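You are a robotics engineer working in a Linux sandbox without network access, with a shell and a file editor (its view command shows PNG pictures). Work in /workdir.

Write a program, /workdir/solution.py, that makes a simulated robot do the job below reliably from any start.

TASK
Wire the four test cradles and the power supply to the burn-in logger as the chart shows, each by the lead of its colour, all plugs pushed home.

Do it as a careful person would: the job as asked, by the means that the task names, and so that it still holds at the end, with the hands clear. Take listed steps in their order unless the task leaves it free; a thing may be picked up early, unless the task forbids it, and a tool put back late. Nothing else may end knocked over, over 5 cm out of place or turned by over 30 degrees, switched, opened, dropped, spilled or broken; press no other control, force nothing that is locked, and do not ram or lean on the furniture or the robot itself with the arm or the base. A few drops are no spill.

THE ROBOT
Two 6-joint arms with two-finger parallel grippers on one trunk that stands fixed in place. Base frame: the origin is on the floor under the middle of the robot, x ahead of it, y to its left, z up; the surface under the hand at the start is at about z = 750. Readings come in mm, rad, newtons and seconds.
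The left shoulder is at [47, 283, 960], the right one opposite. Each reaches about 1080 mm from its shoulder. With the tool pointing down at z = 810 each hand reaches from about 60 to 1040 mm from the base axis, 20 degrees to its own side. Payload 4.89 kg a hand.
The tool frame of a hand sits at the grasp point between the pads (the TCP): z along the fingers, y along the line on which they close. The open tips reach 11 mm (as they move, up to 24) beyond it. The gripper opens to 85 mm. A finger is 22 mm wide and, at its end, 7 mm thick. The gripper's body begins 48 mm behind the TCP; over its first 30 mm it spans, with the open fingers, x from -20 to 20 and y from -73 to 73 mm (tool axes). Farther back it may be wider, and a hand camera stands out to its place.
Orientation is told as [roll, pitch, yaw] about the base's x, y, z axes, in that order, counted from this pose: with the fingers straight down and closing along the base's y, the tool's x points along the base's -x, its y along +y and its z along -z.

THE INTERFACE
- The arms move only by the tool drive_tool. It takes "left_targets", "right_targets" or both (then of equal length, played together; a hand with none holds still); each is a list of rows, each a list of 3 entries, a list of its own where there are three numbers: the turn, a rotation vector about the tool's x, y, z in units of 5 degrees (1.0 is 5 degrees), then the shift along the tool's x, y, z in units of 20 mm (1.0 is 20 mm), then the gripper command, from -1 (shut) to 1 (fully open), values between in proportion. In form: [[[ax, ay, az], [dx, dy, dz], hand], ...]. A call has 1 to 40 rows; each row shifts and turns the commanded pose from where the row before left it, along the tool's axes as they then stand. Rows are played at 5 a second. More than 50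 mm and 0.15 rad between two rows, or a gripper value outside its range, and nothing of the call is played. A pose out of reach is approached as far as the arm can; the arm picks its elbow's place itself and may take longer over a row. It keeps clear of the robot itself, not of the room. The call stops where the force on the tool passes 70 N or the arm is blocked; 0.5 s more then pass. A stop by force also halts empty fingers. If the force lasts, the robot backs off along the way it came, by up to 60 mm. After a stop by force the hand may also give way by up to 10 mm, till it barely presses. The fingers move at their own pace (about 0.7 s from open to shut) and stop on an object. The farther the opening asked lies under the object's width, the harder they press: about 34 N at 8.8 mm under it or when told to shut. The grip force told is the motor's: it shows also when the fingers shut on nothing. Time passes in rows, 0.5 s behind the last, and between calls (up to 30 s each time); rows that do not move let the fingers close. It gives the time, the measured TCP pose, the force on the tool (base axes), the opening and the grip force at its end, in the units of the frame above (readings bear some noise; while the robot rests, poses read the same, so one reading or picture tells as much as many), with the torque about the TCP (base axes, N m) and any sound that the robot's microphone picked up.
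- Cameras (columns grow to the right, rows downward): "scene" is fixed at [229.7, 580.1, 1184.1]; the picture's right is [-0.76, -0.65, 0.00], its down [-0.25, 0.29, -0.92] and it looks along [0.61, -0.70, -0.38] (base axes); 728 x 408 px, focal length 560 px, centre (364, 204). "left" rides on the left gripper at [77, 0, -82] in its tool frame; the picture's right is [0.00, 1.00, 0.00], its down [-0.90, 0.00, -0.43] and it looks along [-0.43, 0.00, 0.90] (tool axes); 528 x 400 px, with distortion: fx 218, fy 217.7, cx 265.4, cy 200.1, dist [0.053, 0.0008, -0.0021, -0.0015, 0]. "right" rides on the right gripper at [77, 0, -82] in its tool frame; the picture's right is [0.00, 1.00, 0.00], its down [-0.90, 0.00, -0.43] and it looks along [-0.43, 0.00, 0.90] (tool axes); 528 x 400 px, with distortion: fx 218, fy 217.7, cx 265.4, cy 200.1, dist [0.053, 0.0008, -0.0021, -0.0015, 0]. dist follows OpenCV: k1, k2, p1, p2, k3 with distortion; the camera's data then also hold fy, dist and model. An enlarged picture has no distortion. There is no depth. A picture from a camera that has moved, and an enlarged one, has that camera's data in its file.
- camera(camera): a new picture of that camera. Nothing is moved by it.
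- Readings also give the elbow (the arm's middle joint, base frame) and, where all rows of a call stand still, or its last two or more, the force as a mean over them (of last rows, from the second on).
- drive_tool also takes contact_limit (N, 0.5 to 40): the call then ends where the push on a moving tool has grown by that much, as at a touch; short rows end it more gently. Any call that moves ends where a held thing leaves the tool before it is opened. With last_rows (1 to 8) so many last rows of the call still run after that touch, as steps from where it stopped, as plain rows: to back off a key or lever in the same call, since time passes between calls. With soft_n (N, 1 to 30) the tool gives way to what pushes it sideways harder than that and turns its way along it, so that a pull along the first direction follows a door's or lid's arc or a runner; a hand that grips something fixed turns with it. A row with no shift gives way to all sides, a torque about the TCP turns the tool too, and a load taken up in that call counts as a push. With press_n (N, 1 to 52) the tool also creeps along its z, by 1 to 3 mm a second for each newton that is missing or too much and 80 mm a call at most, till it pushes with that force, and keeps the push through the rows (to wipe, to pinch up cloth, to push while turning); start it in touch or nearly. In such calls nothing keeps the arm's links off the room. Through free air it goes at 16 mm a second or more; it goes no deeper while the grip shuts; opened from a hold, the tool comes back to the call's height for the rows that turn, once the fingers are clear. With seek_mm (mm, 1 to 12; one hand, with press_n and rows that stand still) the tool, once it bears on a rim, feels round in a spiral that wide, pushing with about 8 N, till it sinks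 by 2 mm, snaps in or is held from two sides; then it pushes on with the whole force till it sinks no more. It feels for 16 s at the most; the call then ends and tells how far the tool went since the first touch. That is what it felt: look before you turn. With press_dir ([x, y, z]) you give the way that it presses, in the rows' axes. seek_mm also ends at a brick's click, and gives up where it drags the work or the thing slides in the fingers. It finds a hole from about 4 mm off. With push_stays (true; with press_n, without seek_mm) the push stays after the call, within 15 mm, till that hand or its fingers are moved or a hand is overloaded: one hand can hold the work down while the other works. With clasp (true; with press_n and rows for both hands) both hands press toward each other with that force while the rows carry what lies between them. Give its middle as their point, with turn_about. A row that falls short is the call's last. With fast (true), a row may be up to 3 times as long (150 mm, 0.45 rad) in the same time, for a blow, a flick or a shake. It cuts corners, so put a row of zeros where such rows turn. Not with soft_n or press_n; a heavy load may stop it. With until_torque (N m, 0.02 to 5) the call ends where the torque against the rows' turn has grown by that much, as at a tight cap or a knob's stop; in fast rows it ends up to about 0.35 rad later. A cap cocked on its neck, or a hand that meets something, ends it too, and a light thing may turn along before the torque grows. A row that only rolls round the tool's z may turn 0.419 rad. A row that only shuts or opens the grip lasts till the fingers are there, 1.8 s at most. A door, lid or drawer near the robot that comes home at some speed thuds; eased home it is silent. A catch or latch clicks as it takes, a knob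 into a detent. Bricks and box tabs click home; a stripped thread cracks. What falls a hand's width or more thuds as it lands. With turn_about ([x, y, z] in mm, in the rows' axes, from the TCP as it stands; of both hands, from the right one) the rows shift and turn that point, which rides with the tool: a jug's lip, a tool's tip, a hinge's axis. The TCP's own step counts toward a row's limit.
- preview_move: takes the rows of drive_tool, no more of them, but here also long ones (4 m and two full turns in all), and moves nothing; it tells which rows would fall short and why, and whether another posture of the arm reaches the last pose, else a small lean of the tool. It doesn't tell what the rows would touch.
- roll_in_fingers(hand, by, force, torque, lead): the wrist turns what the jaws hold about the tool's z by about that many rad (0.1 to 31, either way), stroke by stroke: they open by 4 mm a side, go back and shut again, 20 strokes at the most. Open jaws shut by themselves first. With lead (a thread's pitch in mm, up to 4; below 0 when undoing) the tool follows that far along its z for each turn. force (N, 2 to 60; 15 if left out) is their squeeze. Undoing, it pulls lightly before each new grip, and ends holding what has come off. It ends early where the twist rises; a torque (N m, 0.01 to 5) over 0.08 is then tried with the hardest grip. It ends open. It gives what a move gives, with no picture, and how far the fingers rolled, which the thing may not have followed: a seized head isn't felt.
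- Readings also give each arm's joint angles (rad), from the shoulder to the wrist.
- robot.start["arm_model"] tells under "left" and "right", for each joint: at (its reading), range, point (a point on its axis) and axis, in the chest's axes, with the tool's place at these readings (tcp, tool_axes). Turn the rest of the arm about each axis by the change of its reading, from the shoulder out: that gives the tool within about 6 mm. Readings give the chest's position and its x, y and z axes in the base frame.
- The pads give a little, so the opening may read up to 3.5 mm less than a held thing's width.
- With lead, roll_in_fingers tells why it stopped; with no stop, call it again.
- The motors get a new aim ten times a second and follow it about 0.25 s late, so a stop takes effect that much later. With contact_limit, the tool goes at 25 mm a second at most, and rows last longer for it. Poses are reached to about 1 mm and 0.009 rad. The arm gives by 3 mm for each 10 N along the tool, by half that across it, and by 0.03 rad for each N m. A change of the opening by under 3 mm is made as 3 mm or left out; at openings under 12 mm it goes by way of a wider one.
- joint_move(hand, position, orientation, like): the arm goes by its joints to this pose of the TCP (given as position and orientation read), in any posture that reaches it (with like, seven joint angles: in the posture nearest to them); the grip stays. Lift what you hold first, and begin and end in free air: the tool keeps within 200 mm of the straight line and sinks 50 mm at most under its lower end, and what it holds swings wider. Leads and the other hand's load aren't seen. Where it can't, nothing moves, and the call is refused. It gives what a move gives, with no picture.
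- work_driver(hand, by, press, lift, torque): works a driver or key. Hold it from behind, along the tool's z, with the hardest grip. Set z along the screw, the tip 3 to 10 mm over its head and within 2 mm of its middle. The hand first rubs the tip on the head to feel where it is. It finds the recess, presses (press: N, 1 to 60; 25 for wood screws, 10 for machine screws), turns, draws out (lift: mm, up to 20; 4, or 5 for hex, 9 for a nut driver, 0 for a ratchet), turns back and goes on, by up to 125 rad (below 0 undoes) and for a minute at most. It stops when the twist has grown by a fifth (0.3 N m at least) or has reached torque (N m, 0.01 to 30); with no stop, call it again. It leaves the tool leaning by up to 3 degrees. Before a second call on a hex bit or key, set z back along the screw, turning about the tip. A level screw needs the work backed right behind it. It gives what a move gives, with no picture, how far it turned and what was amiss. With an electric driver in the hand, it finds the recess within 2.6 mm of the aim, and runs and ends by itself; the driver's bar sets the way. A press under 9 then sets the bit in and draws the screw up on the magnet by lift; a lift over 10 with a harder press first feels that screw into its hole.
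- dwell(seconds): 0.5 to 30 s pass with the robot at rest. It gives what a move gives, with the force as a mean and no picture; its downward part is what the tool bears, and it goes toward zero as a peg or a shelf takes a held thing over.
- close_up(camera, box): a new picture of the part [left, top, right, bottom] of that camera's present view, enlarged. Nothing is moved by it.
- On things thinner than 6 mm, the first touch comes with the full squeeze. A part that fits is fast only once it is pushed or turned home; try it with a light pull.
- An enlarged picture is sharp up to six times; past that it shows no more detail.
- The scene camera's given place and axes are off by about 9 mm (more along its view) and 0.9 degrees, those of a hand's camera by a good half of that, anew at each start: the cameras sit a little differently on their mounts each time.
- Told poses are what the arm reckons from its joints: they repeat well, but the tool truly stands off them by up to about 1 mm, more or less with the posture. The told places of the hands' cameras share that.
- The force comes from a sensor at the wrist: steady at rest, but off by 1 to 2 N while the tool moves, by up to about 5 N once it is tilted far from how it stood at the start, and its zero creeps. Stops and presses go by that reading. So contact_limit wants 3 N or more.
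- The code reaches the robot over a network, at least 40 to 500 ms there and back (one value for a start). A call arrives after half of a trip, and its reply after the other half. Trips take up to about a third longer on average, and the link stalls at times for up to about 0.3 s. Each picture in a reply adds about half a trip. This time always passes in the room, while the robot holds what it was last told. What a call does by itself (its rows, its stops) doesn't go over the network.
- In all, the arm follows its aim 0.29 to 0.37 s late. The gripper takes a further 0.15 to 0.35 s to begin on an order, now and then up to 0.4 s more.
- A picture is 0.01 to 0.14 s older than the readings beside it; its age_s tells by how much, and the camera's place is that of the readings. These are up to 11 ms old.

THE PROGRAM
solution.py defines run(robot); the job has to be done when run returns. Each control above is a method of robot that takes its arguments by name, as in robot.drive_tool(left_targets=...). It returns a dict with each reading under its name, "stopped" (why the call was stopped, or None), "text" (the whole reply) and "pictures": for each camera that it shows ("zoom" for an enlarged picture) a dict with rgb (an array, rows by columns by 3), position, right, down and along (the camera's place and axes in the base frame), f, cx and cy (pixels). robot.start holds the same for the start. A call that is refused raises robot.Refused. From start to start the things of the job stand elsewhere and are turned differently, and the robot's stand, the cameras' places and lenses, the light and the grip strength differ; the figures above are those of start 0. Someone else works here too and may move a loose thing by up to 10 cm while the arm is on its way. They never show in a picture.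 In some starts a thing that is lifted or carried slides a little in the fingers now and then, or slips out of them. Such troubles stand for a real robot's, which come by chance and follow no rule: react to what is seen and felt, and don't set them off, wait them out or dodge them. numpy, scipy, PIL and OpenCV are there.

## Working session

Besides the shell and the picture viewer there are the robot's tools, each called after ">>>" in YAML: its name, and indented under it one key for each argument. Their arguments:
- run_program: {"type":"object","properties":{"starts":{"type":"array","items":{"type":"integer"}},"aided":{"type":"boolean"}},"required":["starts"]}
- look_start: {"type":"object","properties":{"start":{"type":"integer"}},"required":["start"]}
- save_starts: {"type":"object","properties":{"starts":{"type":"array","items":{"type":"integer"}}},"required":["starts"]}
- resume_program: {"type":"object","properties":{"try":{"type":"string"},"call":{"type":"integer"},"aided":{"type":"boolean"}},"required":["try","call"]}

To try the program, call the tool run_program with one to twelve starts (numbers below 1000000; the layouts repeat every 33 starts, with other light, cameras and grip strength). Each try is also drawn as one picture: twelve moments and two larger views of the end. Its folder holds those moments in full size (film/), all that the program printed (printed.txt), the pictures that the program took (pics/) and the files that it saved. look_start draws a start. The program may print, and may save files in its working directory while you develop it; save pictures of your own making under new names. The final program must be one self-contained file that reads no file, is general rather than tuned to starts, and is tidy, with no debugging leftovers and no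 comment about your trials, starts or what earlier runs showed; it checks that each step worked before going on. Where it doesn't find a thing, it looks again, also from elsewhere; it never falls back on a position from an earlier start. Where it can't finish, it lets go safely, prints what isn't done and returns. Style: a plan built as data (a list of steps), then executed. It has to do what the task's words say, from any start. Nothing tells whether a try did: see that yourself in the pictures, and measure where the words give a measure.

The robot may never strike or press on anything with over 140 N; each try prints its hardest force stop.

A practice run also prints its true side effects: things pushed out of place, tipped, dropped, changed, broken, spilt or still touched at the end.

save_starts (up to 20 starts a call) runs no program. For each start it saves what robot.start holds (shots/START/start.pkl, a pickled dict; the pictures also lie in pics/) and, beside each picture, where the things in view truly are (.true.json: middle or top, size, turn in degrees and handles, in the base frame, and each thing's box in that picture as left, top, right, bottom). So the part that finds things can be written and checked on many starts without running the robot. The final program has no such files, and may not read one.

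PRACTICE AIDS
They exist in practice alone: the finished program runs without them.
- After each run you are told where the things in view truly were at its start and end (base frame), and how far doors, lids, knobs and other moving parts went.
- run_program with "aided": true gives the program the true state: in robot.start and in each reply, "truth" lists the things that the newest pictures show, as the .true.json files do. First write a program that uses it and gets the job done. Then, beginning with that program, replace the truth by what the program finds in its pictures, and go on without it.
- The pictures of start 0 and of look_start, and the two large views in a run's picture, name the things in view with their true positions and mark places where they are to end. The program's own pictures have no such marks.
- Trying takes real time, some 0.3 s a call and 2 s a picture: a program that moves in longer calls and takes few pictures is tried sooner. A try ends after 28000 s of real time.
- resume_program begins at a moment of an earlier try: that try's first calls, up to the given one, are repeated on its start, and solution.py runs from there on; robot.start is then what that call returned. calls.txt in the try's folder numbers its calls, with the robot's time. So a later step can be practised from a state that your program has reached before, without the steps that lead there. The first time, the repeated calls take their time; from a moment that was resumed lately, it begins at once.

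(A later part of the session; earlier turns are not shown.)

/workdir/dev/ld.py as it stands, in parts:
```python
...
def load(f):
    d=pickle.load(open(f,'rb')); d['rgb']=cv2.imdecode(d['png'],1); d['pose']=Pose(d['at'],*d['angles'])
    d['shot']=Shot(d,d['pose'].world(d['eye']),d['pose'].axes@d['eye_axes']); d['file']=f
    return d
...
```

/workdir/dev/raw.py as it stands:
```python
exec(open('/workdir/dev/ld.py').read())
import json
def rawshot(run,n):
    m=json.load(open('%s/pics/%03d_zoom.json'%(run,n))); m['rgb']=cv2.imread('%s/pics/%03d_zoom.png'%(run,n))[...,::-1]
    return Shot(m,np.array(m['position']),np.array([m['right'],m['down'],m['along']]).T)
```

>>> run_program:
  starts: [536,537,538,539,540,541,542,543,544,545,546]

```text
start 536: the program ran to its end; ended at 1416 s after 850 calls; force stops 0; side effects: none; picture: runs/038_start536/film.png
truly, at the start (base frame, mm): black lead middle [874.0, 36.0, 752.0]; round black plug middle [878.0, 258.0, 754.0], turned -1.0 degrees; round black plug middle [871.0, -186.0, 754.0], turned 179.0 degrees; red lead middle [851.0, -61.0, 752.0]; narrow red plug middle [859.0, 159.0, 754.0], turned 1.0 degrees; wide red plug middle [834.0, -282.0, 754.0], turned 175.0 degrees; blue lead middle [790.0, 7.0, 752.0]; narrow blue plug middle [797.0, 228.0, 754.0], turned -2.0 degrees; wide blue plug middle [782.0, -214.0, 754.0], turned 178.0 degrees; yellow lead middle [752.0, -218.0, 753.0]; wide yellow plug middle [693.0, -7.0, 754.0], turned 14.0 degrees; narrow yellow plug middle [796.0, -432.0, 754.0], turned -165.0 degrees; white lead middle [724.0, -5.0, 752.0]; wide white plug middle [714.0, 214.0, 754.0], turned -2.0 degrees; narrow white plug middle [710.0, -221.0, 754.0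], turned -180.0 degrees
truly, at the end (base frame, mm): black lead middle [806.0, 43.0, 759.0]; round black plug middle [876.0, 215.0, 754.0], turned -8.0 degrees; round black plug middle [892.0, -45.0, 792.0], turned -90.0 degrees; red lead middle [801.0, 13.0, 770.0]; narrow red plug middle [890.0, 159.0, 791.0], turned -90.0 degrees; wide red plug middle [891.0, -128.0, 792.0], turned -90.0 degrees; blue lead middle [779.0, -22.0, 769.0]; narrow blue plug middle [890.0, 54.0, 791.0], turned -90.0 degrees; wide blue plug middle [891.0, -89.0, 792.0], turned -90.0 degrees; yellow lead middle [777.0, -252.0, 770.0]; wide yellow plug middle [891.0, -206.0, 792.0], turned -90.0 degrees; narrow yellow plug middle [890.0, -306.0, 792.0], turned -90.0 degrees; white lead middle [791.0, -288.0, 769.0]; wide white plug middle [891.0, -167.0, 792.0], turned -90.0 degrees; narrow white plug middle [890.0, -410.0, 791.0], turned -90.0 degrees; scroll wheel middle [971.0, 160.0, 830.0], turned to -0.0 degrees (shut 0.0, open 360.0)
truly, parts that move: scroll wheel turns from 0 (shut) to 360 (open) degrees: -0 at the start, -0 to -0 on the way, -0 at the end; right mouse button turns from 0 (shut) to 1 (open) degrees: -0 at the start, -0 to -0 on the way, -0 at the end; left mouse button turns from 0 (shut) to 1 (open) degrees: -0 at the start, -0 to -0 on the way, -0 at the end; yellow thumb button slides from 0 (shut) to 1 (open) mm: -0 at the start, -0 to -0 on the way, -0 at the end
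setback with the black lead: a plug was not found
setback with the black lead: a plug was not found
setback with the black lead: the plug is not where it was
setback with the black lead: a plug was not found
setback with the black lead: a plug was not found
setback with the black lead: a plug was not found
setback with the black lead: a plug was not found
setback with the black lead: a plug was not found
setback with the black lead: the plug is not where it was
setback with the black lead: a plug was not found
setback with the black lead: the plug is not where it was
setback with the black lead: the plug is not where it was
setback with the black lead: a plug was not found
setback with the black lead: a plug was not found
setback with the black lead: a plug was not found
setback with the black lead: a plug was not found
setback with the black lead: a plug was not found
setback with the black lead: a plug was not found
setback with the black lead: a plug was not found
setback with the black lead: a plug was not found
setback with the black lead: a plug was not found
setback with the black lead: a plug was not found
setback with the black lead: a plug was not found
setback with the black lead: a plug was not found
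not done: a round plug of the black lead is not in its socket

start 537: the program ran to its end; ended at 769 s after 389 calls; force stops 0; side effects: none; picture: runs/038_start537/film.png
truly, at the start (base frame, mm): black lead middle [787.0, 165.0, 752.0]; round black plug middle [789.0, 386.0, 754.0], turned -1.0 degrees; round black plug middle [786.0, -54.0, 754.0], turned -170.0 degrees; red lead middle [762.0, 12.0, 753.0]; narrow red plug middle [756.0, 232.0, 754.0], turned 1.0 degrees; wide red plug middle [766.0, -210.0, 754.0], turned -178.0 degrees; blue lead middle [792.0, 73.0, 753.0]; narrow blue plug middle [773.0, 292.0, 754.0], turned 5.0 degrees; wide blue plug middle [807.0, -148.0, 754.0], turned -176.0 degrees; yellow lead middle [765.0, -114.0, 752.0]; wide yellow plug middle [705.0, 100.0, 754.0], turned 15.0 degrees; narrow yellow plug middle [825.0, -326.0, 754.0], turned -164.0 degrees; white lead middle [698.0, -41.0, 752.0]; wide white plug middle [673.0, 179.0, 754.0], turned 7.0 degrees; narrow white plug middle [724.0, -260.0, 754.0], turned -173.0 degrees
truly, at the end (base frame, mm): black lead middle [758.0, 257.0, 769.0]; round black plug middle [842.0, 410.0, 792.0], turned -90.0 degrees; round black plug middle [842.0, 105.0, 792.0], turned -90.0 degrees; red lead middle [752.0, 164.0, 769.0]; narrow red plug middle [840.0, 310.0, 792.0], turned -90.0 degrees; wide red plug middle [841.0, 21.0, 792.0], turned -90.0 degrees; blue lead middle [730.0, 127.0, 770.0]; narrow blue plug middle [840.0, 204.0, 792.0], turned -90.0 degrees; wide blue plug middle [841.0, 60.0, 792.0], turned -90.0 degrees; yellow lead middle [727.0, -101.0, 770.0]; wide yellow plug middle [841.0, -56.0, 792.0], turned -90.0 degrees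; narrow yellow plug middle [840.0, -155.0, 792.0], turned -90.0 degrees; white lead middle [741.0, -138.0, 771.0]; wide white plug middle [841.0, -17.0, 792.0], turned -90.0 degrees; narrow white plug middle [840.0, -260.0, 793.0], turned -90.0 degrees; scroll wheel middle [921.0, 310.0, 830.0], turned to -0.0 degrees (shut 0.0, open 360.0)
truly, parts that move: scroll wheel turns from 0 (shut) to 360 (open) degrees: -0 at the start, -0 to -0 on the way, -0 at the end; right mouse button turns from 0 (shut) to 1 (open) degrees: -0 at the start, -0 to -0 on the way, -0 at the end; left mouse button turns from 0 (shut) to 1 (open) degrees: -0 at the start, -0 to -0 on the way, -0 at the end

start 538: the program ran to its end; ended at 963 s after 500 calls; force stops 0; side effects: none; picture: runs/038_start538/film.png
truly, at the start (base frame, mm): black lead middle [884.0, -157.0, 752.0]; round black plug middle [882.0, 65.0, 754.0], turned 0.0 degrees; round black plug middle [884.0, -379.0, 754.0], turned -179.0 degrees; red lead middle [859.0, -227.0, 752.0]; narrow red plug middle [869.0, -8.0, 754.0], turned 1.0 degrees; wide red plug middle [845.0, -447.0, 754.0], turned 178.0 degrees; blue lead middle [830.0, -64.0, 753.0]; narrow blue plug middle [784.0, 152.0, 754.0], turned 12.0 degrees; wide blue plug middle [856.0, -282.0, 757.0], turned 173.0 degrees; yellow lead middle [733.0, -258.0, 753.0]; wide yellow plug middle [759.0, -38.0, 754.0], turned -4.0 degrees; narrow yellow plug middle [710.0, -477.0, 754.0], turned 175.0 degrees; white lead middle [749.0, -145.0, 752.0]; wide white plug middle [723.0, 75.0, 754.0], turned 6.0 degrees; narrow white plug middle [774.0, -364.0, 754.0], turned -173.0 degrees; scroll wheel middle [970.0, 110.0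, 830.0], turned to -0.0 degrees (shut 0.0, open 360.0)
truly, at the end (base frame, mm): black lead middle [806.0, 56.0, 772.0]; round black plug middle [892.0, 210.0, 792.0], turned -90.0 degrees; round black plug middle [892.0, -95.0, 792.0], turned -90.0 degrees; red lead middle [802.0, -33.0, 768.0]; narrow red plug middle [890.0, 110.0, 792.0], turned -90.0 degrees; wide red plug middle [891.0, -178.0, 792.0], turned -90.0 degrees; blue lead middle [780.0, -73.0, 770.0]; narrow blue plug middle [890.0, 5.0, 792.0], turned -90.0 degrees; wide blue plug middle [891.0, -139.0, 792.0], turned -90.0 degrees; yellow lead middle [777.0, -302.0, 771.0]; wide yellow plug middle [891.0, -256.0, 792.0], turned -90.0 degrees; narrow yellow plug middle [890.0, -355.0, 792.0], turned -90.0 degrees; white lead middle [791.0, -337.0, 770.0]; wide white plug middle [891.0, -217.0, 792.0], turned -90.0 degrees; narrow white plug middle [890.0, -460.0, 792.0], turned -90.0 degrees; scroll wheel middle [970.0, 110.0, 830.0], turned to -0.0 degrees (shut 0.0, open 360.0)
truly, parts that move: scroll wheel turns from 0 (shut) to 360 (open) degrees: -0 at the start, -0 to -0 on the way, -0 at the end; right mouse button turns from 0 (shut) to 1 (open) degrees: -0 at the start, -0 to -0 on the way, -0 at the end; left mouse button turns from 0 (shut) to 1 (open) degrees: -0 at the start, -0 to -0 on the way, -0 at the end; yellow thumb button slides from 0 (shut) to 1 (open) mm: -0 at the start, -0 to -0 on the way, -0 at the end

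start 539: the program ran to its end; ended at 822 s after 432 calls; force stops 0; side effects: none; picture: runs/038_start539/film.png
truly, at the start (base frame, mm): black lead middle [873.0, -70.0, 753.0]; round black plug middle [860.0, 150.0, 754.0], turned 3.0 degrees; round black plug middle [878.0, -291.0, 754.0], turned -178.0 degrees; red lead middle [869.0, -133.0, 752.0]; narrow red plug middle [894.0, 85.0, 754.0], turned -10.0 degrees; wide red plug middle [864.0, -354.0, 754.0], turned 179.0 degrees; blue lead middle [795.0, 51.0, 752.0]; narrow blue plug middle [798.0, 271.0, 754.0], turned -1.0 degrees; wide blue plug middle [790.0, -171.0, 754.0], turned 179.0 degrees; yellow lead middle [772.0, -156.0, 755.0]; wide yellow plug middle [767.0, 51.0, 755.0], turned 22.0 degrees; narrow yellow plug middle [745.0, -365.0, 754.0], turned -171.0 degrees; white lead middle [738.0, -57.0, 752.0]; wide white plug middle [683.0, 157.0, 754.0], turned 14.0 degrees; narrow white plug middle [791.0, -271.0, 754.0], turned -172.0 degrees
truly, at the end (base frame, mm): black lead middle [807.0, 107.0, 769.0]; round black plug middle [892.0, 260.0, 792.0], turned -90.0 degrees; round black plug middle [892.0, -45.0, 792.0], turned -90.0 degrees; red lead middle [802.0, 14.0, 769.0]; narrow red plug middle [890.0, 160.0, 792.0], turned -90.0 degrees; wide red plug middle [891.0, -128.0, 792.0], turned -90.0 degrees; blue lead middle [780.0, -23.0, 770.0]; narrow blue plug middle [890.0, 55.0, 792.0], turned -90.0 degrees; wide blue plug middle [891.0, -89.0, 792.0], turned -90.0 degrees; yellow lead middle [777.0, -251.0, 771.0]; wide yellow plug middle [891.0, -206.0, 792.0], turned -90.0 degrees; narrow yellow plug middle [890.0, -305.0, 792.0], turned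 -90.0 degrees; white lead middle [791.0, -287.0, 770.0]; wide white plug middle [891.0, -167.0, 792.0], turned -90.0 degrees; narrow white plug middle [890.0, -410.0, 792.0], turned -90.0 degrees; scroll wheel middle [970.0, -305.0, 830.0], turned to -0.0 degrees (shut 0.0, open 360.0)
truly, parts that move: scroll wheel turns from 0 (shut) to 360 (open) degrees: -0 at the start, -0 to -0 on the way, -0 at the end; right mouse button turns from 0 (shut) to 1 (open) degrees: -0 at the start, -0 to -0 on the way, -0 at the end; left mouse button turns from 0 (shut) to 1 (open) degrees: -0 at the start, -0 to -0 on the way, -0 at the end; yellow thumb button slides from 0 (shut) to 1 (open) mm: -0 at the start, -0 to -0 on the way, -0 at the end

start 540: the program ran to its end; ended at 765 s after 409 calls; force stops 0; side effects: none; picture: runs/038_start540/film.png
truly, at the start (base frame, mm): black lead middle [812.0, -2.0, 752.0]; round black plug middle [803.0, 219.0, 754.0], turned 2.0 degrees; round black plug middle [820.0, -224.0, 754.0], turned -178.0 degrees; red lead middle [786.0, -71.0, 752.0]; narrow red plug middle [756.0, 147.0, 754.0], turned 8.0 degrees; wide red plug middle [815.0, -291.0, 754.0], turned -172.0 degrees; blue lead middle [742.0, 43.0, 752.0]; narrow blue plug middle [737.0, 263.0, 754.0], turned 1.0 degrees; wide blue plug middle [747.0, -178.0, 754.0], turned -179.0 degrees; yellow lead middle [722.0, -87.0, 752.0]; wide yellow plug middle [712.0, 133.0, 754.0], turned 1.0 degrees; narrow yellow plug middle [725.0, -306.0, 754.0], turned -174.0 degrees; white lead middle [693.0, -100.0, 753.0]; wide white plug middle [661.0, 116.0, 754.0], turned 12.0 degrees; narrow white plug middle [754.0, -307.0, 755.0],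 turned -154.0 degrees; scroll wheel middle [920.0, -360.0, 830.0], turned to -0.0 degrees (shut 0.0, open 360.0)
truly, at the end (base frame, mm): black lead middle [757.0, 157.0, 769.0]; round black plug middle [842.0, 310.0, 792.0], turned -90.0 degrees; round black plug middle [842.0, 5.0, 792.0], turned -91.0 degrees; red lead middle [752.0, 64.0, 769.0]; narrow red plug middle [840.0, 209.0, 792.0], turned -90.0 degrees; wide red plug middle [841.0, -78.0, 792.0], turned -90.0 degrees; blue lead middle [730.0, 27.0, 770.0]; narrow blue plug middle [840.0, 104.0, 792.0], turned -90.0 degrees; wide blue plug middle [841.0, -39.0, 792.0], turned -90.0 degrees; yellow lead middle [727.0, -203.0, 770.0]; wide yellow plug middle [841.0, -156.0, 791.0], turned -90.0 degrees; narrow yellow plug middle [840.0, -255.0, 792.0], turned -90.0 degrees; white lead middle [741.0, -239.0, 769.0]; wide white plug middle [841.0, -117.0, 792.0], turned -90.0 degrees; narrow white plug middle [840.0, -360.0, 791.0], turned -90.0 degrees; scroll wheel middle [921.0, 210.0, 830.0], turned to -0.0 degrees (shut 0.0, open 360.0)
truly, parts that move: scroll wheel turns from 0 (shut) to 360 (open) degrees: -0 at the start, -0 to -0 on the way, -0 at the end; right mouse button turns from 0 (shut) to 1 (open) degrees: -0 at the start, -0 to -0 on the way, -0 at the end; left mouse button turns from 0 (shut) to 1 (open) degrees: -0 at the start, -0 to -0 on the way, -0 at the end; yellow thumb button slides from 0 (shut) to 1 (open) mm: -0 at the start, -0 to -0 on the way, -0 at the end
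setback with the red lead: the plug slipped out

start 541: the program ran to its end; ended at 892 s after 407 calls; force stops 0; side effects: none; picture: runs/038_start541/film.png
truly, at the start (base frame, mm): black lead middle [811.0, -1.0, 752.0]; round black plug middle [818.0, 221.0, 754.0], turned -2.0 degrees; round black plug middle [804.0, -223.0, 754.0], turned 178.0 degrees; red lead middle [763.0, -54.0, 753.0]; narrow red plug middle [758.0, 165.0, 754.0], turned 1.0 degrees; wide red plug middle [770.0, -273.0, 755.0], turned -170.0 degrees; blue lead middle [758.0, 28.0, 753.0]; narrow blue plug middle [776.0, 247.0, 754.0], turned -5.0 degrees; wide blue plug middle [740.0, -192.0, 754.0], turned 175.0 degrees; yellow lead middle [757.0, -165.0, 753.0]; wide yellow plug middle [715.0, 51.0, 754.0], turned 2.0 degrees; narrow yellow plug middle [814.0, -378.0, 754.0], turned -167.0 degrees; white lead middle [631.0, -95.0, 752.0]; wide white plug middle [631.0, 126.0, 754.0], turned 0.0 degrees; narrow white plug middle [632.0, -315.0, 754.0], turned -180.0 degrees; scroll wheel middle [921.0, 210.0, 830.0], turned to -0.0 degrees (shut 0.0, open 360.0)
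truly, at the end (base frame, mm): black lead middle [757.0, 157.0, 769.0]; round black plug middle [842.0, 310.0, 792.0], turned -90.0 degrees; round black plug middle [842.0, 5.0, 791.0], turned -90.0 degrees; red lead middle [752.0, 64.0, 769.0]; narrow red plug middle [840.0, 209.0, 792.0], turned -90.0 degrees; wide red plug middle [841.0, -78.0, 792.0], turned -90.0 degrees; blue lead middle [730.0, 27.0, 770.0]; narrow blue plug middle [840.0, 104.0, 792.0], turned -90.0 degrees; wide blue plug middle [841.0, -39.0, 792.0], turned -90.0 degrees; yellow lead middle [727.0, -201.0, 771.0]; wide yellow plug middle [841.0, -156.0, 792.0], turned -90.0 degrees; narrow yellow plug middle [840.0, -255.0, 792.0], turned -90.0 degrees; white lead middle [741.0, -237.0, 770.0]; wide white plug middle [841.0, -117.0, 792.0], turned -90.0 degrees; narrow white plug middle [840.0, -360.0, 792.0], turned -90.0 degrees; scroll wheel middle [920.0, -255.0, 830.0], turned to -0.0 degrees (shut 0.0, open 360.0)
truly, parts that move: scroll wheel turns from 0 (shut) to 360 (open) degrees: -0 at the start, -0 to -0 on the way, -0 at the end; right mouse button turns from 0 (shut) to 1 (open) degrees: -0 at the start, -0 to -0 on the way, -0 at the end; left mouse button turns from 0 (shut) to 1 (open) degrees: -0 at the start, -0 to -0 on the way, -0 at the end

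start 542: the program ran to its end; ended at 779 s after 386 calls; force stops 0; side effects: none; picture: runs/038_start542/film.png
truly, at the start (base frame, mm): black lead middle [819.0, -12.0, 752.0]; round black plug middle [819.0, 209.0, 754.0], turned 0.0 degrees; round black plug middle [819.0, -234.0, 754.0], turned -180.0 degrees; red lead middle [798.0, -93.0, 752.0]; narrow red plug middle [793.0, 127.0, 754.0], turned 6.0 degrees; wide red plug middle [789.0, -314.0, 754.0], turned 178.0 degrees; blue lead middle [752.0, -8.0, 753.0]; narrow blue plug middle [760.0, 212.0, 754.0], turned -2.0 degrees; wide blue plug middle [741.0, -229.0, 755.0], turned 176.0 degrees; yellow lead middle [745.0, -169.0, 752.0]; wide yellow plug middle [706.0, 49.0, 754.0], turned 10.0 degrees; narrow yellow plug middle [782.0, -386.0, 754.0], turned -170.0 degrees; white lead middle [686.0, -18.0, 752.0]; wide white plug middle [683.0, 203.0, 754.0], turned 1.0 degrees; narrow white plug middle [690.0, -239.0, 754.0], turned -179.0 degrees; scroll wheel middle [920.0, 160.0, 830.0], turned to -0.0 degrees (shut 0.0, open 360.0)
truly, at the end (base frame, mm): black lead middle [757.0, 107.0, 769.0]; round black plug middle [842.0, 260.0, 791.0], turned -90.0 degrees; round black plug middle [842.0, -45.0, 792.0], turned -90.0 degrees; red lead middle [752.0, 15.0, 768.0]; narrow red plug middle [840.0, 160.0, 792.0], turned -90.0 degrees; wide red plug middle [841.0, -128.0, 791.0], turned -91.0 degrees; blue lead middle [730.0, -23.0, 770.0]; narrow blue plug middle [840.0, 55.0, 792.0], turned -90.0 degrees; wide blue plug middle [841.0, -89.0, 792.0], turned -90.0 degrees; yellow lead middle [727.0, -252.0, 771.0]; wide yellow plug middle [841.0, -206.0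, 792.0], turned -90.0 degrees; narrow yellow plug middle [840.0, -305.0, 792.0], turned -90.0 degrees; white lead middle [741.0, -287.0, 770.0]; wide white plug middle [841.0, -167.0, 792.0], turned -90.0 degrees; narrow white plug middle [840.0, -410.0, 792.0], turned -90.0 degrees; scroll wheel middle [920.0, -305.0, 830.0], turned to -0.0 degrees (shut 0.0, open 360.0)
truly, parts that move: scroll wheel turns from 0 (shut) to 360 (open) degrees: -0 at the start, -0 to -0 on the way, -0 at the end; right mouse button turns from 0 (shut) to 1 (open) degrees: -0 at the start, -0 to -0 on the way, -0 at the end; left mouse button turns from 0 (shut) to 1 (open) degrees: -0 at the start, -0 to -0 on the way, -0 at the end

start 543: the program ran to its end; ended at 731 s after 392 calls; force stops 0; side effects: none; picture: runs/038_start543/film.png
truly, at the start (base frame, mm): black lead middle [878.0, -90.0, 752.0]; round black plug middle [879.0, 132.0, 754.0], turned 0.0 degrees; round black plug middle [877.0, -312.0, 754.0], turned 180.0 degrees; red lead middle [859.0, -170.0, 752.0]; narrow red plug middle [871.0, 50.0, 754.0], turned -3.0 degrees; wide red plug middle [847.0, -391.0, 754.0], turned 177.0 degrees; blue lead middle [801.0, -43.0, 752.0]; narrow blue plug middle [801.0, 177.0, 754.0], turned 0.0 degrees; wide blue plug middle [800.0, -265.0, 754.0], turned 180.0 degrees; yellow lead middle [727.0, -158.0, 752.0]; wide yellow plug middle [747.0, 59.0, 754.0], turned 10.0 degrees; narrow yellow plug middle [714.0, -375.0, 754.0], turned 174.0 degrees; white lead middle [755.0, -134.0, 753.0]; wide white plug middle [700.0, 80.0, 754.0], turned 9.0 degrees; narrow white plug middle [805.0, -348.0, 754.0], turned -166.0 degrees;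 scroll wheel middle [971.0, 160.0, 830.0], turned to -0.0 degrees (shut 0.0, open 360.0)
truly, at the end (base frame, mm): black lead middle [807.0, 107.0, 769.0]; round black plug middle [892.0, 260.0, 792.0], turned -90.0 degrees; round black plug middle [892.0, -45.0, 792.0], turned -91.0 degrees; red lead middle [802.0, 14.0, 769.0]; narrow red plug middle [890.0, 159.0, 792.0], turned -90.0 degrees; wide red plug middle [891.0, -128.0, 792.0], turned -90.0 degrees; blue lead middle [780.0, -23.0, 770.0]; narrow blue plug middle [890.0, 54.0, 792.0], turned -90.0 degrees; wide blue plug middle [891.0, -89.0, 792.0], turned -90.0 degrees; yellow lead middle [777.0, -253.0, 769.0]; wide yellow plug middle [891.0, -206.0, 792.0], turned -90.0 degrees; narrow yellow plug middle [890.0, -306.0, 792.0], turned -90.0 degrees; white lead middle [790.0, -285.0, 774.0]; wide white plug middle [891.0, -167.0, 792.0], turned -90.0 degrees; narrow white plug middle [890.0, -411.0, 792.0], turned -90.0 degrees; scroll wheel middle [971.0, 160.0, 830.0], turned to -0.0 degrees (shut 0.0, open 360.0)
truly, parts that move: scroll wheel turns from 0 (shut) to 360 (open) degrees: -0 at the start, -0 to -0 on the way, -0 at the end; right mouse button turns from 0 (shut) to 1 (open) degrees: -0 at the start, -0 to -0 on the way, -0 at the end; left mouse button turns from 0 (shut) to 1 (open) degrees: -0 at the start, -0 to -0 on the way, -0 at the end

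start 544: the program ran to its end; ended at 843 s after 380 calls; force stops 0; side effects: none; picture: runs/038_start544/film.png
truly, at the start (base frame, mm): black lead middle [863.0, 7.0, 752.0]; round black plug middle [873.0, 229.0, 754.0], turned -3.0 degrees; round black plug middle [852.0, -214.0, 754.0], turned 177.0 degrees; red lead middle [804.0, -223.0, 752.0]; narrow red plug middle [828.0, -4.0, 754.0], turned -6.0 degrees; wide red plug middle [780.0, -443.0, 754.0], turned 174.0 degrees; blue lead middle [800.0, -48.0, 753.0]; narrow blue plug middle [798.0, 173.0, 754.0], turned 0.0 degrees; wide blue plug middle [806.0, -269.0, 757.0], turned -178.0 degrees; yellow lead middle [773.0, -150.0, 753.0]; wide yellow plug middle [730.0, 55.0, 755.0], turned 36.0 degrees; narrow yellow plug middle [767.0, -367.0, 754.0], turned -177.0 degrees; white lead middle [747.0, -53.0, 752.0]; wide white plug middle [752.0, 161.0, 754.0], turned 13.0 degrees; narrow white plug middle [743.0, -268.0, 754.0], turned -178.0 degrees; scroll wheel middle [970.0, -410.0, 830.0], turned to -0.0 degrees (shut 0.0, open 360.0)
truly, at the end (base frame, mm): black lead middle [807.0, 107.0, 769.0]; round black plug middle [892.0, 260.0, 792.0], turned -90.0 degrees; round black plug middle [892.0, -45.0, 792.0], turned -90.0 degrees; red lead middle [802.0, 14.0, 769.0]; narrow red plug middle [890.0, 159.0, 792.0], turned -90.0 degrees; wide red plug middle [891.0, -128.0, 792.0], turned -90.0 degrees; blue lead middle [780.0, -23.0, 770.0]; narrow blue plug middle [890.0, 54.0, 792.0], turned -90.0 degrees; wide blue plug middle [891.0, -89.0, 792.0], turned -90.0 degrees; yellow lead middle [777.0, -252.0, 771.0]; wide yellow plug middle [891.0, -206.0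, 792.0], turned -90.0 degrees; narrow yellow plug middle [890.0, -305.0, 792.0], turned -90.0 degrees; white lead middle [791.0, -288.0, 770.0]; wide white plug middle [891.0, -167.0, 792.0], turned -90.0 degrees; narrow white plug middle [890.0, -410.0, 792.0], turned -90.0 degrees; scroll wheel middle [970.0, -305.0, 830.0], turned to -0.0 degrees (shut 0.0, open 360.0)
truly, parts that move: scroll wheel turns from 0 (shut) to 360 (open) degrees: -0 at the start, -0 to -0 on the way, -0 at the end; right mouse button turns from 0 (shut) to 1 (open) degrees: -0 at the start, -0 to -0 on the way, -0 at the end; left mouse button turns from 0 (shut) to 1 (open) degrees: -0 at the start, -0 to -0 on the way, -0 at the end; yellow thumb button slides from 0 (shut) to 1 (open) mm: -0 at the start, -0 to -0 on the way, -0 at the end

start 545: the program ran to its end; ended at 781 s after 406 calls; force stops 0; side effects: none; picture: runs/038_start545/film.png
truly, at the start (base frame, mm): black lead middle [803.0, -55.0, 752.0]; round black plug middle [817.0, 167.0, 754.0], turned -4.0 degrees; round black plug middle [789.0, -276.0, 754.0], turned 176.0 degrees; red lead middle [811.0, -181.0, 752.0]; narrow red plug middle [828.0, 39.0, 754.0], turned -4.0 degrees; wide red plug middle [794.0, -402.0, 754.0], turned 176.0 degrees; blue lead middle [732.0, -31.0, 752.0]; narrow blue plug middle [730.0, 190.0, 754.0], turned -1.0 degrees; wide blue plug middle [747.0, -251.0, 754.0], turned -173.0 degrees; yellow lead middle [679.0, -102.0, 752.0]; wide yellow plug middle [619.0, 111.0, 754.0], turned 16.0 degrees; narrow yellow plug middle [739.0, -314.0, 754.0], turned -164.0 degrees; white lead middle [632.0, -213.0, 752.0]; wide white plug middle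 [623.0, 9.0, 754.0], turned 3.0 degrees; narrow white plug middle [643.0, -433.0, 754.0], turned -177.0 degrees; scroll wheel middle [920.0, 110.0, 830.0], turned to -0.0 degrees (shut 0.0, open 360.0)
truly, at the end (base frame, mm): black lead middle [758.0, 57.0, 770.0]; round black plug middle [842.0, 210.0, 792.0], turned -90.0 degrees; round black plug middle [842.0, -95.0, 792.0], turned -90.0 degrees; red lead middle [752.0, -35.0, 769.0]; narrow red plug middle [840.0, 110.0, 792.0], turned -90.0 degrees; wide red plug middle [841.0, -178.0, 792.0], turned -90.0 degrees; blue lead middle [729.0, -73.0, 769.0]; narrow blue plug middle [840.0, 5.0, 792.0], turned -90.0 degrees; wide blue plug middle [841.0, -139.0, 791.0], turned -90.0 degrees; yellow lead middle [727.0, -303.0, 769.0]; wide yellow plug middle [841.0, -256.0, 792.0], turned -90.0 degrees; narrow yellow plug middle [840.0, -355.0, 792.0], turned -90.0 degrees; white lead middle [740.0, -335.0, 773.0]; wide white plug middle [841.0, -217.0, 792.0], turned -90.0 degrees; narrow white plug middle [840.0, -460.0, 791.0], turned -90.0 degrees; scroll wheel middle [920.0, -355.0, 830.0], turned to -0.0 degrees (shut 0.0, open 360.0)
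truly, parts that move: scroll wheel turns from 0 (shut) to 360 (open) degrees: -0 at the start, -0 to -0 on the way, -0 at the end; right mouse button turns from 0 (shut) to 1 (open) degrees: -0 at the start, -0 to -0 on the way, -0 at the end; left mouse button turns from 0 (shut) to 1 (open) degrees: -0 at the start, -0 to -0 on the way, -0 at the end; yellow thumb button slides from 0 (shut) to 1 (open) mm: -0 at the start, -0 to -0 on the way, -0 at the end

start 546: the program ran to its end; ended at 722 s after 385 calls; force stops 0; side effects: none; picture: runs/038_start546/film.png
truly, at the start (base frame, mm): black lead middle [800.0, 6.0, 752.0]; round black plug middle [779.0, 226.0, 754.0], turned 13.0 degrees; round black plug middle [817.0, -215.0, 754.0], turned -175.0 degrees; red lead middle [789.0, -125.0, 754.0]; narrow red plug middle [763.0, 91.0, 754.0], turned 7.0 degrees; wide red plug middle [791.0, -342.0, 754.0], turned -176.0 degrees; blue lead middle [788.0, -57.0, 752.0]; narrow blue plug middle [777.0, 163.0, 754.0], turned 6.0 degrees; wide blue plug middle [810.0, -276.0, 754.0], turned -166.0 degrees; yellow lead middle [671.0, -110.0, 752.0]; wide yellow plug middle [623.0, 107.0, 754.0], turned 12.0 degrees; narrow yellow plug middle [720.0, -325.0, 754.0], turned -167.0 degrees; white lead middle [666.0, -9.0, 753.0]; wide white plug middle [660.0, 212.0, 754.0], turned 2.0 degrees; narrow white plug middle [678.0, -229.0, 754.0], turned -172.0 degrees; scroll wheel middle [920.0, -410.0, 830.0], turned to -0.0 degrees (shut 0.0, open 360.0)
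truly, at the end (base frame, mm): black lead middle [757.0, 107.0, 769.0]; round black plug middle [842.0, 260.0, 792.0], turned -90.0 degrees; round black plug middle [842.0, -45.0, 792.0], turned -90.0 degrees; red lead middle [752.0, 14.0, 768.0]; narrow red plug middle [840.0, 160.0, 791.0], turned -90.0 degrees; wide red plug middle [841.0, -128.0, 792.0], turned -90.0 degrees; blue lead middle [730.0, -23.0, 770.0]; narrow blue plug middle [840.0, 55.0, 792.0], turned -90.0 degrees; wide blue plug middle [841.0, -89.0, 792.0], turned -90.0 degrees; yellow lead middle [728.0, -253.0, 769.0]; wide yellow plug middle [841.0, -206.0, 792.0], turned -90.0 degrees; narrow yellow plug middle [840.0, -305.0, 792.0], turned -90.0 degrees; white lead middle [740.0, -285.0, 774.0]; wide white plug middle [841.0, -167.0, 792.0], turned -90.0 degrees; narrow white plug middle [840.0, -410.0, 792.0], turned -90.0 degrees; scroll wheel middle [920.0, -305.0, 830.0], turned to -0.0 degrees (shut 0.0, open 360.0)
truly, parts that move: scroll wheel turns from 0 (shut) to 360 (open) degrees: -0 at the start, -0 to -0 on the way, -0 at the end; right mouse button turns from 0 (shut) to 1 (open) degrees: -0 at the start, -0 to -0 on the way, -0 at the end; left mouse button turns from 0 (shut) to 1 (open) degrees: -0 at the start, -0 to -0 on the way, -0 at the end; yellow thumb button slides from 0 (shut) to 1 (open) mm: -0 at the start, -0 to -0 on the way, -0 at the end
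```

```bash
cd /workdir; md5sum solution.py; cat > /tmp/a.py <<'E'
exec(open('/workdir/dev/raw.py').read())
run='runs/038_start536'
ns=sorted(int(os.path.basename(f).split('_')[0]) for f in glob.glob(run+'/pics/*_zoom.json'))
out=[]
for n in ns:
    m=json.load(open('%s/pics/%03d_zoom.json'%(run,n)))
    if n>26: out.append('%d%s'%(n,'(%.0f,%.0f)'%tuple(m['position'][:2]) if m['position'][2]<1050 else 'S'))
print(' '.join(out[:110]))
E
python /tmp/a.py
```

```text
75fdc526be3ae5b720bd5e09bb24562c  solution.py
29S 30S 31S 32S 35(666,-6) 36(762,-432) 58S 59S 60S 62S 64(771,229) 65(748,-212) 88S 89S 90S 91S 93(687,216) 94(674,-222) 114S 115S 116S 117S 120(755,315) 121(745,-124) 123(755,126) 124(745,-314) 126(720,-65) 127(745,-504) 130(753,372) 131(746,-65) 133(754,184) 134(745,-253) 136(720,-5) 137(745,-444) 140S 141S 142S 143S 145(796,160) 146(800,-282) 170S 171S 172S 173S 175(753,315) 176(745,-125) 179(753,124) 180(745,-314) 182(719,-66) 183(745,-503) 185(756,373) 186(744,-63) 188(755,183) 189(745,-254) 191(719,-5) 193(744,-444) 195S 196S 197S 198S 200(816,258) 201(800,-187) 203S 204S 205S 206S 209(755,314) 210(745,-124) 212(753,125) 213(744,-313) 215(719,-65) 216(746,-502) 219(754,374) 220(745,-65) 222(755,185) 223(745,-253) 225(719,-6) 226(746,-444) 228S 229S 230S 231S 234(754,314) 235(745,-124) 237(754,123) 238(745,-313) 240(720,-66) 241(744,-504) 243(755,374) 244(746,-64) 246(754,184) 247(745,-255) 250(720,-6) 251(744,-444) 253S 254S 255S 256S 258(756,314) 259(746,-125) 261(754,124) 262(745,-314) 264(721,-65) 265(745,-504) 268(753,375) 269(745,-64) 271(754,184) 272(746,-254) 274(720,-4) 275(745,-444)
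```

```bash
cd /workdir; md5sum solution.py; cat src/*.py | md5sum; wc -l src/*.py; cat src/30_bench.py
```

```text
75fdc526be3ae5b720bd5e09bb24562c  solution.py
75fdc526be3ae5b720bd5e09bb24562c  -
  268 src/10_core.py
  105 src/20_calib.py
  269 src/30_bench.py
  185 src/40_row.py
   83 src/50_grips.py
   96 src/60_held.py
   83 src/65_plan.py
  651 src/70_job.py
 1740 total
# ------------------------------------------------------------------------------ plugs and the bench

# Width and length of a plug's body, then length, width and height of its shell.
Kind = namedtuple("Kind", "name width length shell shell_width shell_height")
WIDE = Kind("wide", 17.0, 26.0, 9.0, 12.0, 4.5)
NARROW = Kind("narrow", 13.0, 25.0, 7.0, 8.3, 2.5)
ROUND = Kind("round", 11.0, 26.0, 10.0, 5.5, 5.5)
KINDS = (WIDE, NARROW, ROUND)
PLUG_HEIGHT = 9.0
RELIEF = 10.0
CORD = 4.0
CORD_LENGTH = 400.0

# How far the bench top extends before the row of boxes, and to the left of that row's middle.
BENCH_DEPTH = 266.0
BENCH_END = 552.0

# A loose plug: at is the middle of its body's front face, yaw the way that its shell points, and
# width its breadth as it lies, which is less than its kind's if it stands on its edge.
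Plug = namedtuple("Plug", "colour kind at yaw width fit")

# Logarithms of the ratios of red, green and blue between a coloured lead and the bench.
TINTS = {"red": (0.75, -0.31, -0.43), "yellow": (0.56, 0.31, -0.88), "blue": (-0.46, -0.02, 0.48)}
COLOURS = (*TINTS, "white", "black")


def ramp(value, low, high):
    return np.clip((value - low) / (high - low), 0.0, 1.0)


def placed(points, at, yaw):
    """Points given as (ahead, to the left) of a place and heading, in the base frame."""
    return np.asarray(at)[..., :2] + np.asarray(points) @ np.array([heading(yaw), heading(yaw + 90)])


def middle_of(plug):
    return placed([-plug.kind.length / 2, 0], plug.at, plug.yaw)


def tail_of(plug):
    return placed([-plug.kind.length - RELIEF, 0], plug.at, plug.yaw)


def distances(points, line):
    """How far each of the points is from the nearest point of a line."""
    return np.linalg.norm(np.asarray(points)[:, None] - line, axis=2).min(1)


def length_of(line):
    return np.linalg.norm(np.diff(line, axis=0), axis=1).sum()


def fouling(anchor, places, line):
    """How badly a cord that runs straight from an anchor to each of the places would cross or graze a line."""
    ways, points = places - anchor, line - anchor
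    lengths = np.linalg.norm(ways, axis=1, keepdims=True) + 1
    share, aside = ways @ points.T / lengths ** 2, ways[:, ::-1] * [-1, 1] @ points.T / lengths
    beside = abs(share - 0.5) < 0.5
    crossings = ((aside[:, 1:] * aside[:, :-1] < 0) & beside[:, 1:]).sum(1)
    return crossings + (ramp(55 * share - abs(aside), 0, 55 * abs(share) + 1) * beside).max(1)


def disc(diameter):
    return cv2.getStructuringElement(cv2.MORPH_ELLIPSE, (diameter, diameter))


def bluishness(rgb):
    return np.log((rgb[..., 2] + 1) / (rgb[..., 0] + 1))


def bare_bench(rgb, seen):
    """The picture as it would look without the leads."""
    cast = bluishness(rgb)
    coloured = (abs(cast - np.median(cast[seen])) > 0.5).astype(np.uint8)
    plain = seen & (cv2.dilate(coloured, disc(5)) == 0)
    nearest = distance_transform_edt(~plain, return_distances=False, return_indices=True)
    mirrored = np.clip(2 * nearest - np.indices(seen.shape), 0, np.reshape(seen.shape, (2, 1, 1)) - 1)
    source = np.where(plain[tuple(mirrored)], mirrored, nearest)
    return cv2.medianBlur(rgb[tuple(source)].astype(np.uint8), 51).astype(np.float32)


def colour_likeness(rgb, background, close):
    """How much each pixel looks like the lead of each colour, from 0 to 1."""
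    ratio = np.log(rgb + 8) - np.log(background + 8)
    light = ratio.mean(2)
    tint = ratio - light[..., None]
    strength = np.linalg.norm(tint, axis=2) + 1e-6
    likeness = {}
    for colour, wanted in TINTS.items():
        size = np.linalg.norm(wanted)
        share = tint @ wanted / size
        likeness[colour] = ramp(share / size, 0.15, 0.8) * ramp(share / strength, 0.8, 0.9)
    plain = 1 - cv2.dilate(ramp(strength, 0.2, 0.35), disc(3))
    # Shadows keep the bench's bluish cast, which black and white plastic do not have.
    neutral = gaussian_filter((bluishness(background) - bluishness(rgb)) * (plain > 0.8), 0.6)
    white = np.maximum(ramp(neutral, -0.02, 0.06), ramp(rgb.min(2), 215, 240))
    likeness["white"] = plain * ramp(light, 0.1, 0.36) * white
    black = ramp(neutral + 0.18 * ramp(-light, 0.6, 0.95), 0.025, 0.08)
    if not close:
        taken = cv2.dilate(((plain < 0.5) | (likeness["white"] > 0.5)).astype(np.uint8), disc(3))
        streak = cv2.morphologyEx(np.where(taken, -1.0, light), cv2.MORPH_BLACKHAT, disc(11))
        black = np.maximum.reduce([black, ramp(neutral - 0.08 * light, 0.02, 0.08), ramp(streak, 0.2, 0.35)])
    darkest = np.minimum(cv2.erode(light, disc(9)), -0.55)
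    likeness["black"] = plain * ramp(light / darkest, 0.15, 0.65) * black
    likeness["blend"] = ramp(strength, 0.2, 0.45) * (1 - np.maximum.reduce(list(likeness.values())))
    return likeness


class Bench:
    """A map of the bench in front of the boxes, seen from above, with cells of one millimetre."""

    def __init__(self, face, middle):
        self.face = face
        self.corner = np.round([face - 300, middle - 600])
        self.cells = self.corner + np.indices((299, 1200)).transpose(1, 2, 0)
        shape = self.cells.shape[:2]
        self.shade = np.zeros((*shape, 3), np.float32)
        self.likeness = {colour: np.zeros(shape, np.float32) for colour in (*COLOURS, "blend")}
        self.slant = np.full((*shape, 2), np.inf)
        self.top = (face - self.cells[..., 0] < BENCH_DEPTH) & (self.cells[..., 1] - middle < BENCH_END)

    def sample(self, layer, points):
        index = np.asarray(points - self.corner, np.float32)
        rows = index.reshape(-1, index.shape[-2], 2)[..., ::-1]
        values = cv2.remap(np.asarray(layer, np.float32), np.ascontiguousarray(rows), None, cv2.INTER_LINEAR)
        return values.reshape(index.shape[:-1] + layer.shape[2:])

    def add(self, shot, close=False):
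        """Enter a shot where it looks down more steeply than the earlier ones, or everywhere."""
        points = np.dstack([self.cells, np.full(self.top.shape, BENCH_Z + PLUG_HEIGHT / 2)])
        rgb, seen = shot.rectified(points, smooth=True)
        seen &= shot.clear_of_fingers(points)
        if not seen.any():
            return
        part = tuple(slice(index.min(), index.max() + 1) for index in np.nonzero(seen))
        rgb, seen = rgb[part], seen[part]
        background = bare_bench(rgb, seen)
        slant = (self.cells[part] - shot.eye[:2]) / (shot.eye[2] - BENCH_Z)
        use = seen & (close | (np.linalg.norm(slant, axis=2) < np.linalg.norm(self.slant[part], axis=2)))
        self.slant[part][use] = slant[use]
        self.shade[part][use] = ((rgb + 8) / (background + 8))[use]
        for colour, likeness in colour_likeness(rgb, background, close).items():
            self.likeness[colour][part][use] = likeness[use]

    def others(self, colour):
        return np.maximum.reduce([layer for name, layer in self.likeness.items() if name != colour])

    def fit_plug(self, colour, kind, middle, width):
        """The plug of this kind that best explains the map round a place."""
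        own, others = self.likeness[colour], self.others(colour)
        slant = self.slant[tuple(np.round(middle - self.corner).astype(int))]
        best = (-np.inf, middle, 0.0)
        for shifts, turns in ((np.arange(-8, 8.1, 2), np.arange(0, 360, 10)),
                              (np.arange(-2, 2.1, 0.5), np.arange(-8, 8.1, 2)),
                              (np.arange(-0.6, 0.7, 0.2), np.arange(-2, 2.1, 0.5))):
            places = best[1] + grid(shifts, shifts)
            for yaw in best[2] + turns:
                half_length = kind.length / 2 + 3 * abs(slant @ heading(yaw))
                half_width = width / 2 + 3 * abs(slant @ heading(yaw + 90))
                inside, outside, tail = (placed(points, places[:, None], yaw)
                                         for points in plug_template(half_length, half_width, colour != "white"))
                fit = ((self.sample(own, inside) + 0.4 * self.sample(others, inside)).mean(1) * 0.8
                       + (self.sample(own, tail) + 0.3 * self.sample(others, tail)).mean(1) * 0.2
                       - self.sample(own, outside).mean(1) * 0.8)
                best = max(best, (fit.max(), places[fit.argmax()], yaw), key=lambda entry: entry[0])
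        fit, middle, yaw = best
        return Plug(colour, kind, middle + heading(yaw) * kind.length / 2, wrap(yaw), width, fit)

    def plug_at(self, colour, kind, middle):
        """The plug round a place, lying flat or, if that fits clearly worse, standing on its edge."""
        flat = self.fit_plug(colour, kind, middle, kind.width)
        if flat.fit > 0.75:
            return flat
        standing = self.fit_plug(colour, kind, middle, PLUG_HEIGHT)
        return max(flat, standing._replace(fit=standing.fit - 0.1), key=lambda plug: plug.fit)

    def blobs(self, colour):
        """The places where a lead's colour is too thick for a cord, the thickest first."""
        inner = cv2.erode(self.top.astype(np.uint8), np.ones((1, 41)))
        thick = gaussian_filter(self.likeness[colour], 4.5) * inner
        peaks = np.argwhere((thick == cv2.dilate(thick, np.ones((25, 25)))) & (thick > 0.42))
        return [self.corner + peak for peak in sorted(peaks, key=lambda peak: -thick[tuple(peak)])[:6]]

    def find_plugs(self, colour, kinds):
        """The loose plugs of a lead, one for each of these kinds as far as they can be seen."""
        fits = [[self.plug_at(colour, kind, middle) for kind in kinds] for middle in self.blobs(colour)]
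        if not fits:
            return []
        rows, columns = linear_sum_assignment([[-plug.fit for plug in row] for row in fits])
        return [fits[row][column] for row, column in zip(rows, columns) if fits[row][column].fit > 0.45]

    def cord_of(self, plug, length):
        """Places and headings along the cord behind a plug, as far as it can be followed."""
        own = gaussian_filter(self.likeness[plug.colour], 1.2) + 0.4 * self.others(plug.colour)
        at, yaw, trail = tail_of(plug), plug.yaw, []
        bends = np.arange(-24, 25, 4)
        for _ in range(int(length / 5)):
            ahead = np.array([at - np.outer(np.arange(2, 13, 2), heading(yaw + bend)) for bend in bends])
            support = self.sample(own, ahead).mean(1) - 0.002 * abs(bends)
            if support.max() < 0.3:
                break
            yaw += bends[support.argmax()]
            at = at - 5 * heading(yaw)
            trail.append((at, yaw))
        return trail

    def trace(self, first, last):
        """Points along a loose lead, from one of its plugs to the other."""
        start, end = tail_of(first), tail_of(last)
        offsets = np.arange(-110.0, 110.1)
        stations = np.linspace(start, end, 134)[:, None] + np.outer(offsets, heading(bearing(end - start) + 90))
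        own = gaussian_filter(self.likeness[first.colour] + 0.35 * self.others(first.colour), 1.5)
        bend = 0.03 * (offsets[:, None] - offsets) ** 2
        total, sources = -abs(offsets), []
        for gain in self.sample(own, stations):
            sources.append((total - bend).argmax(1))
            total = (total - bend).max(1) + gain
        k, cord = (total - abs(offsets)).argmax(), []
        for points, source in zip(stations[::-1], sources[::-1]):
            cord.insert(0, points[k])
            k = source[k]
        return np.vstack([np.linspace(first.at, start, 12)[1:-1], gaussian_filter(cord, (2.5, 0), mode="nearest"),
                          np.linspace(end, last.at, 12)[1:-1]])

    def covered(self, line, other):
        """For each point of a traced lead, how surely another one lies over it there."""
        shades = self.sample(self.shade, line)
        own = np.median(shades, 0)
        towards = np.median(self.sample(self.shade, other), 0) - own
        return ramp((shades - own) @ towards / (towards @ towards), 0.3, 0.9) * (distances(line, other) < 5)

    def overlying(self, line, others):
        """The start of a traced lead as far as it can be lifted off others that it lies over, if any."""
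        under = sum(self.covered(line, other) for other in others) > 0.3
        free = line[:np.argmax(np.append(under[:-11], True))]
        hidden = np.vstack([other[self.covered(other, line) > 0.3] for other in others])
        over = np.flatnonzero(distances(free, hidden) < 4) if len(hidden) else []
        return free[:over[-1] + 1 + distances(free[over[-1]:], np.vstack(others)).argmax()] if len(over) else None

    def near(self, points, distance):
        """The cells that lie within a distance of a line through points."""
        mask = np.ones(self.top.shape, np.uint8)
        line = np.round((np.reshape(points, (-1, 2)) - self.corner)[:, ::-1]).astype(np.int32)
        cv2.polylines(mask, [np.vstack([line[:1], line])], False, 0)
        return cv2.distanceTransform(mask, cv2.DIST_L2, 5) <= distance

    def footprint(self, plug, margin):
        """The cells that a plug covers."""
        ahead, aside = np.moveaxis(placed(self.cells - plug.at, [0, 0], -plug.yaw), -1, 0)
        kind = plug.kind
        body = (ahead < margin) & (ahead > -kind.length - margin) & (abs(aside) < plug.width / 2 + margin)
        return body | ((ahead < kind.shell + margin) & (ahead > -kind.length - RELIEF)
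                       & (abs(aside) < np.where(ahead > 0, kind.shell_width / 2, 3.5) + margin))


def plug_template(half_length, half_width, shell_differs):
    """Points just inside a plug's body, just outside it and along its tail, from the body's middle."""
    def rim(margin):
        along, across = half_length + margin, half_width + margin
        shoulder = np.linspace(4.4, max(half_width - 1.5, 4.4), 3)
        parts = [grid(np.linspace(-1, 1, 9) * (half_length - 2.5), [-across, across]),
                 grid([-along], np.append(shoulder, -shoulder))]
        if margin < 0 or shell_differs:
            parts.append(grid([along], np.linspace(-1, 1, 5) * (half_width - 2)))
        return np.vstack(parts)
    return (np.vstack([rim(-0.8), rim(-2.5)]), np.vstack([rim(0.8), rim(2.5)]),
            grid(-half_length - np.arange(2, 18, 3), [-0.8, 0.8]))
```

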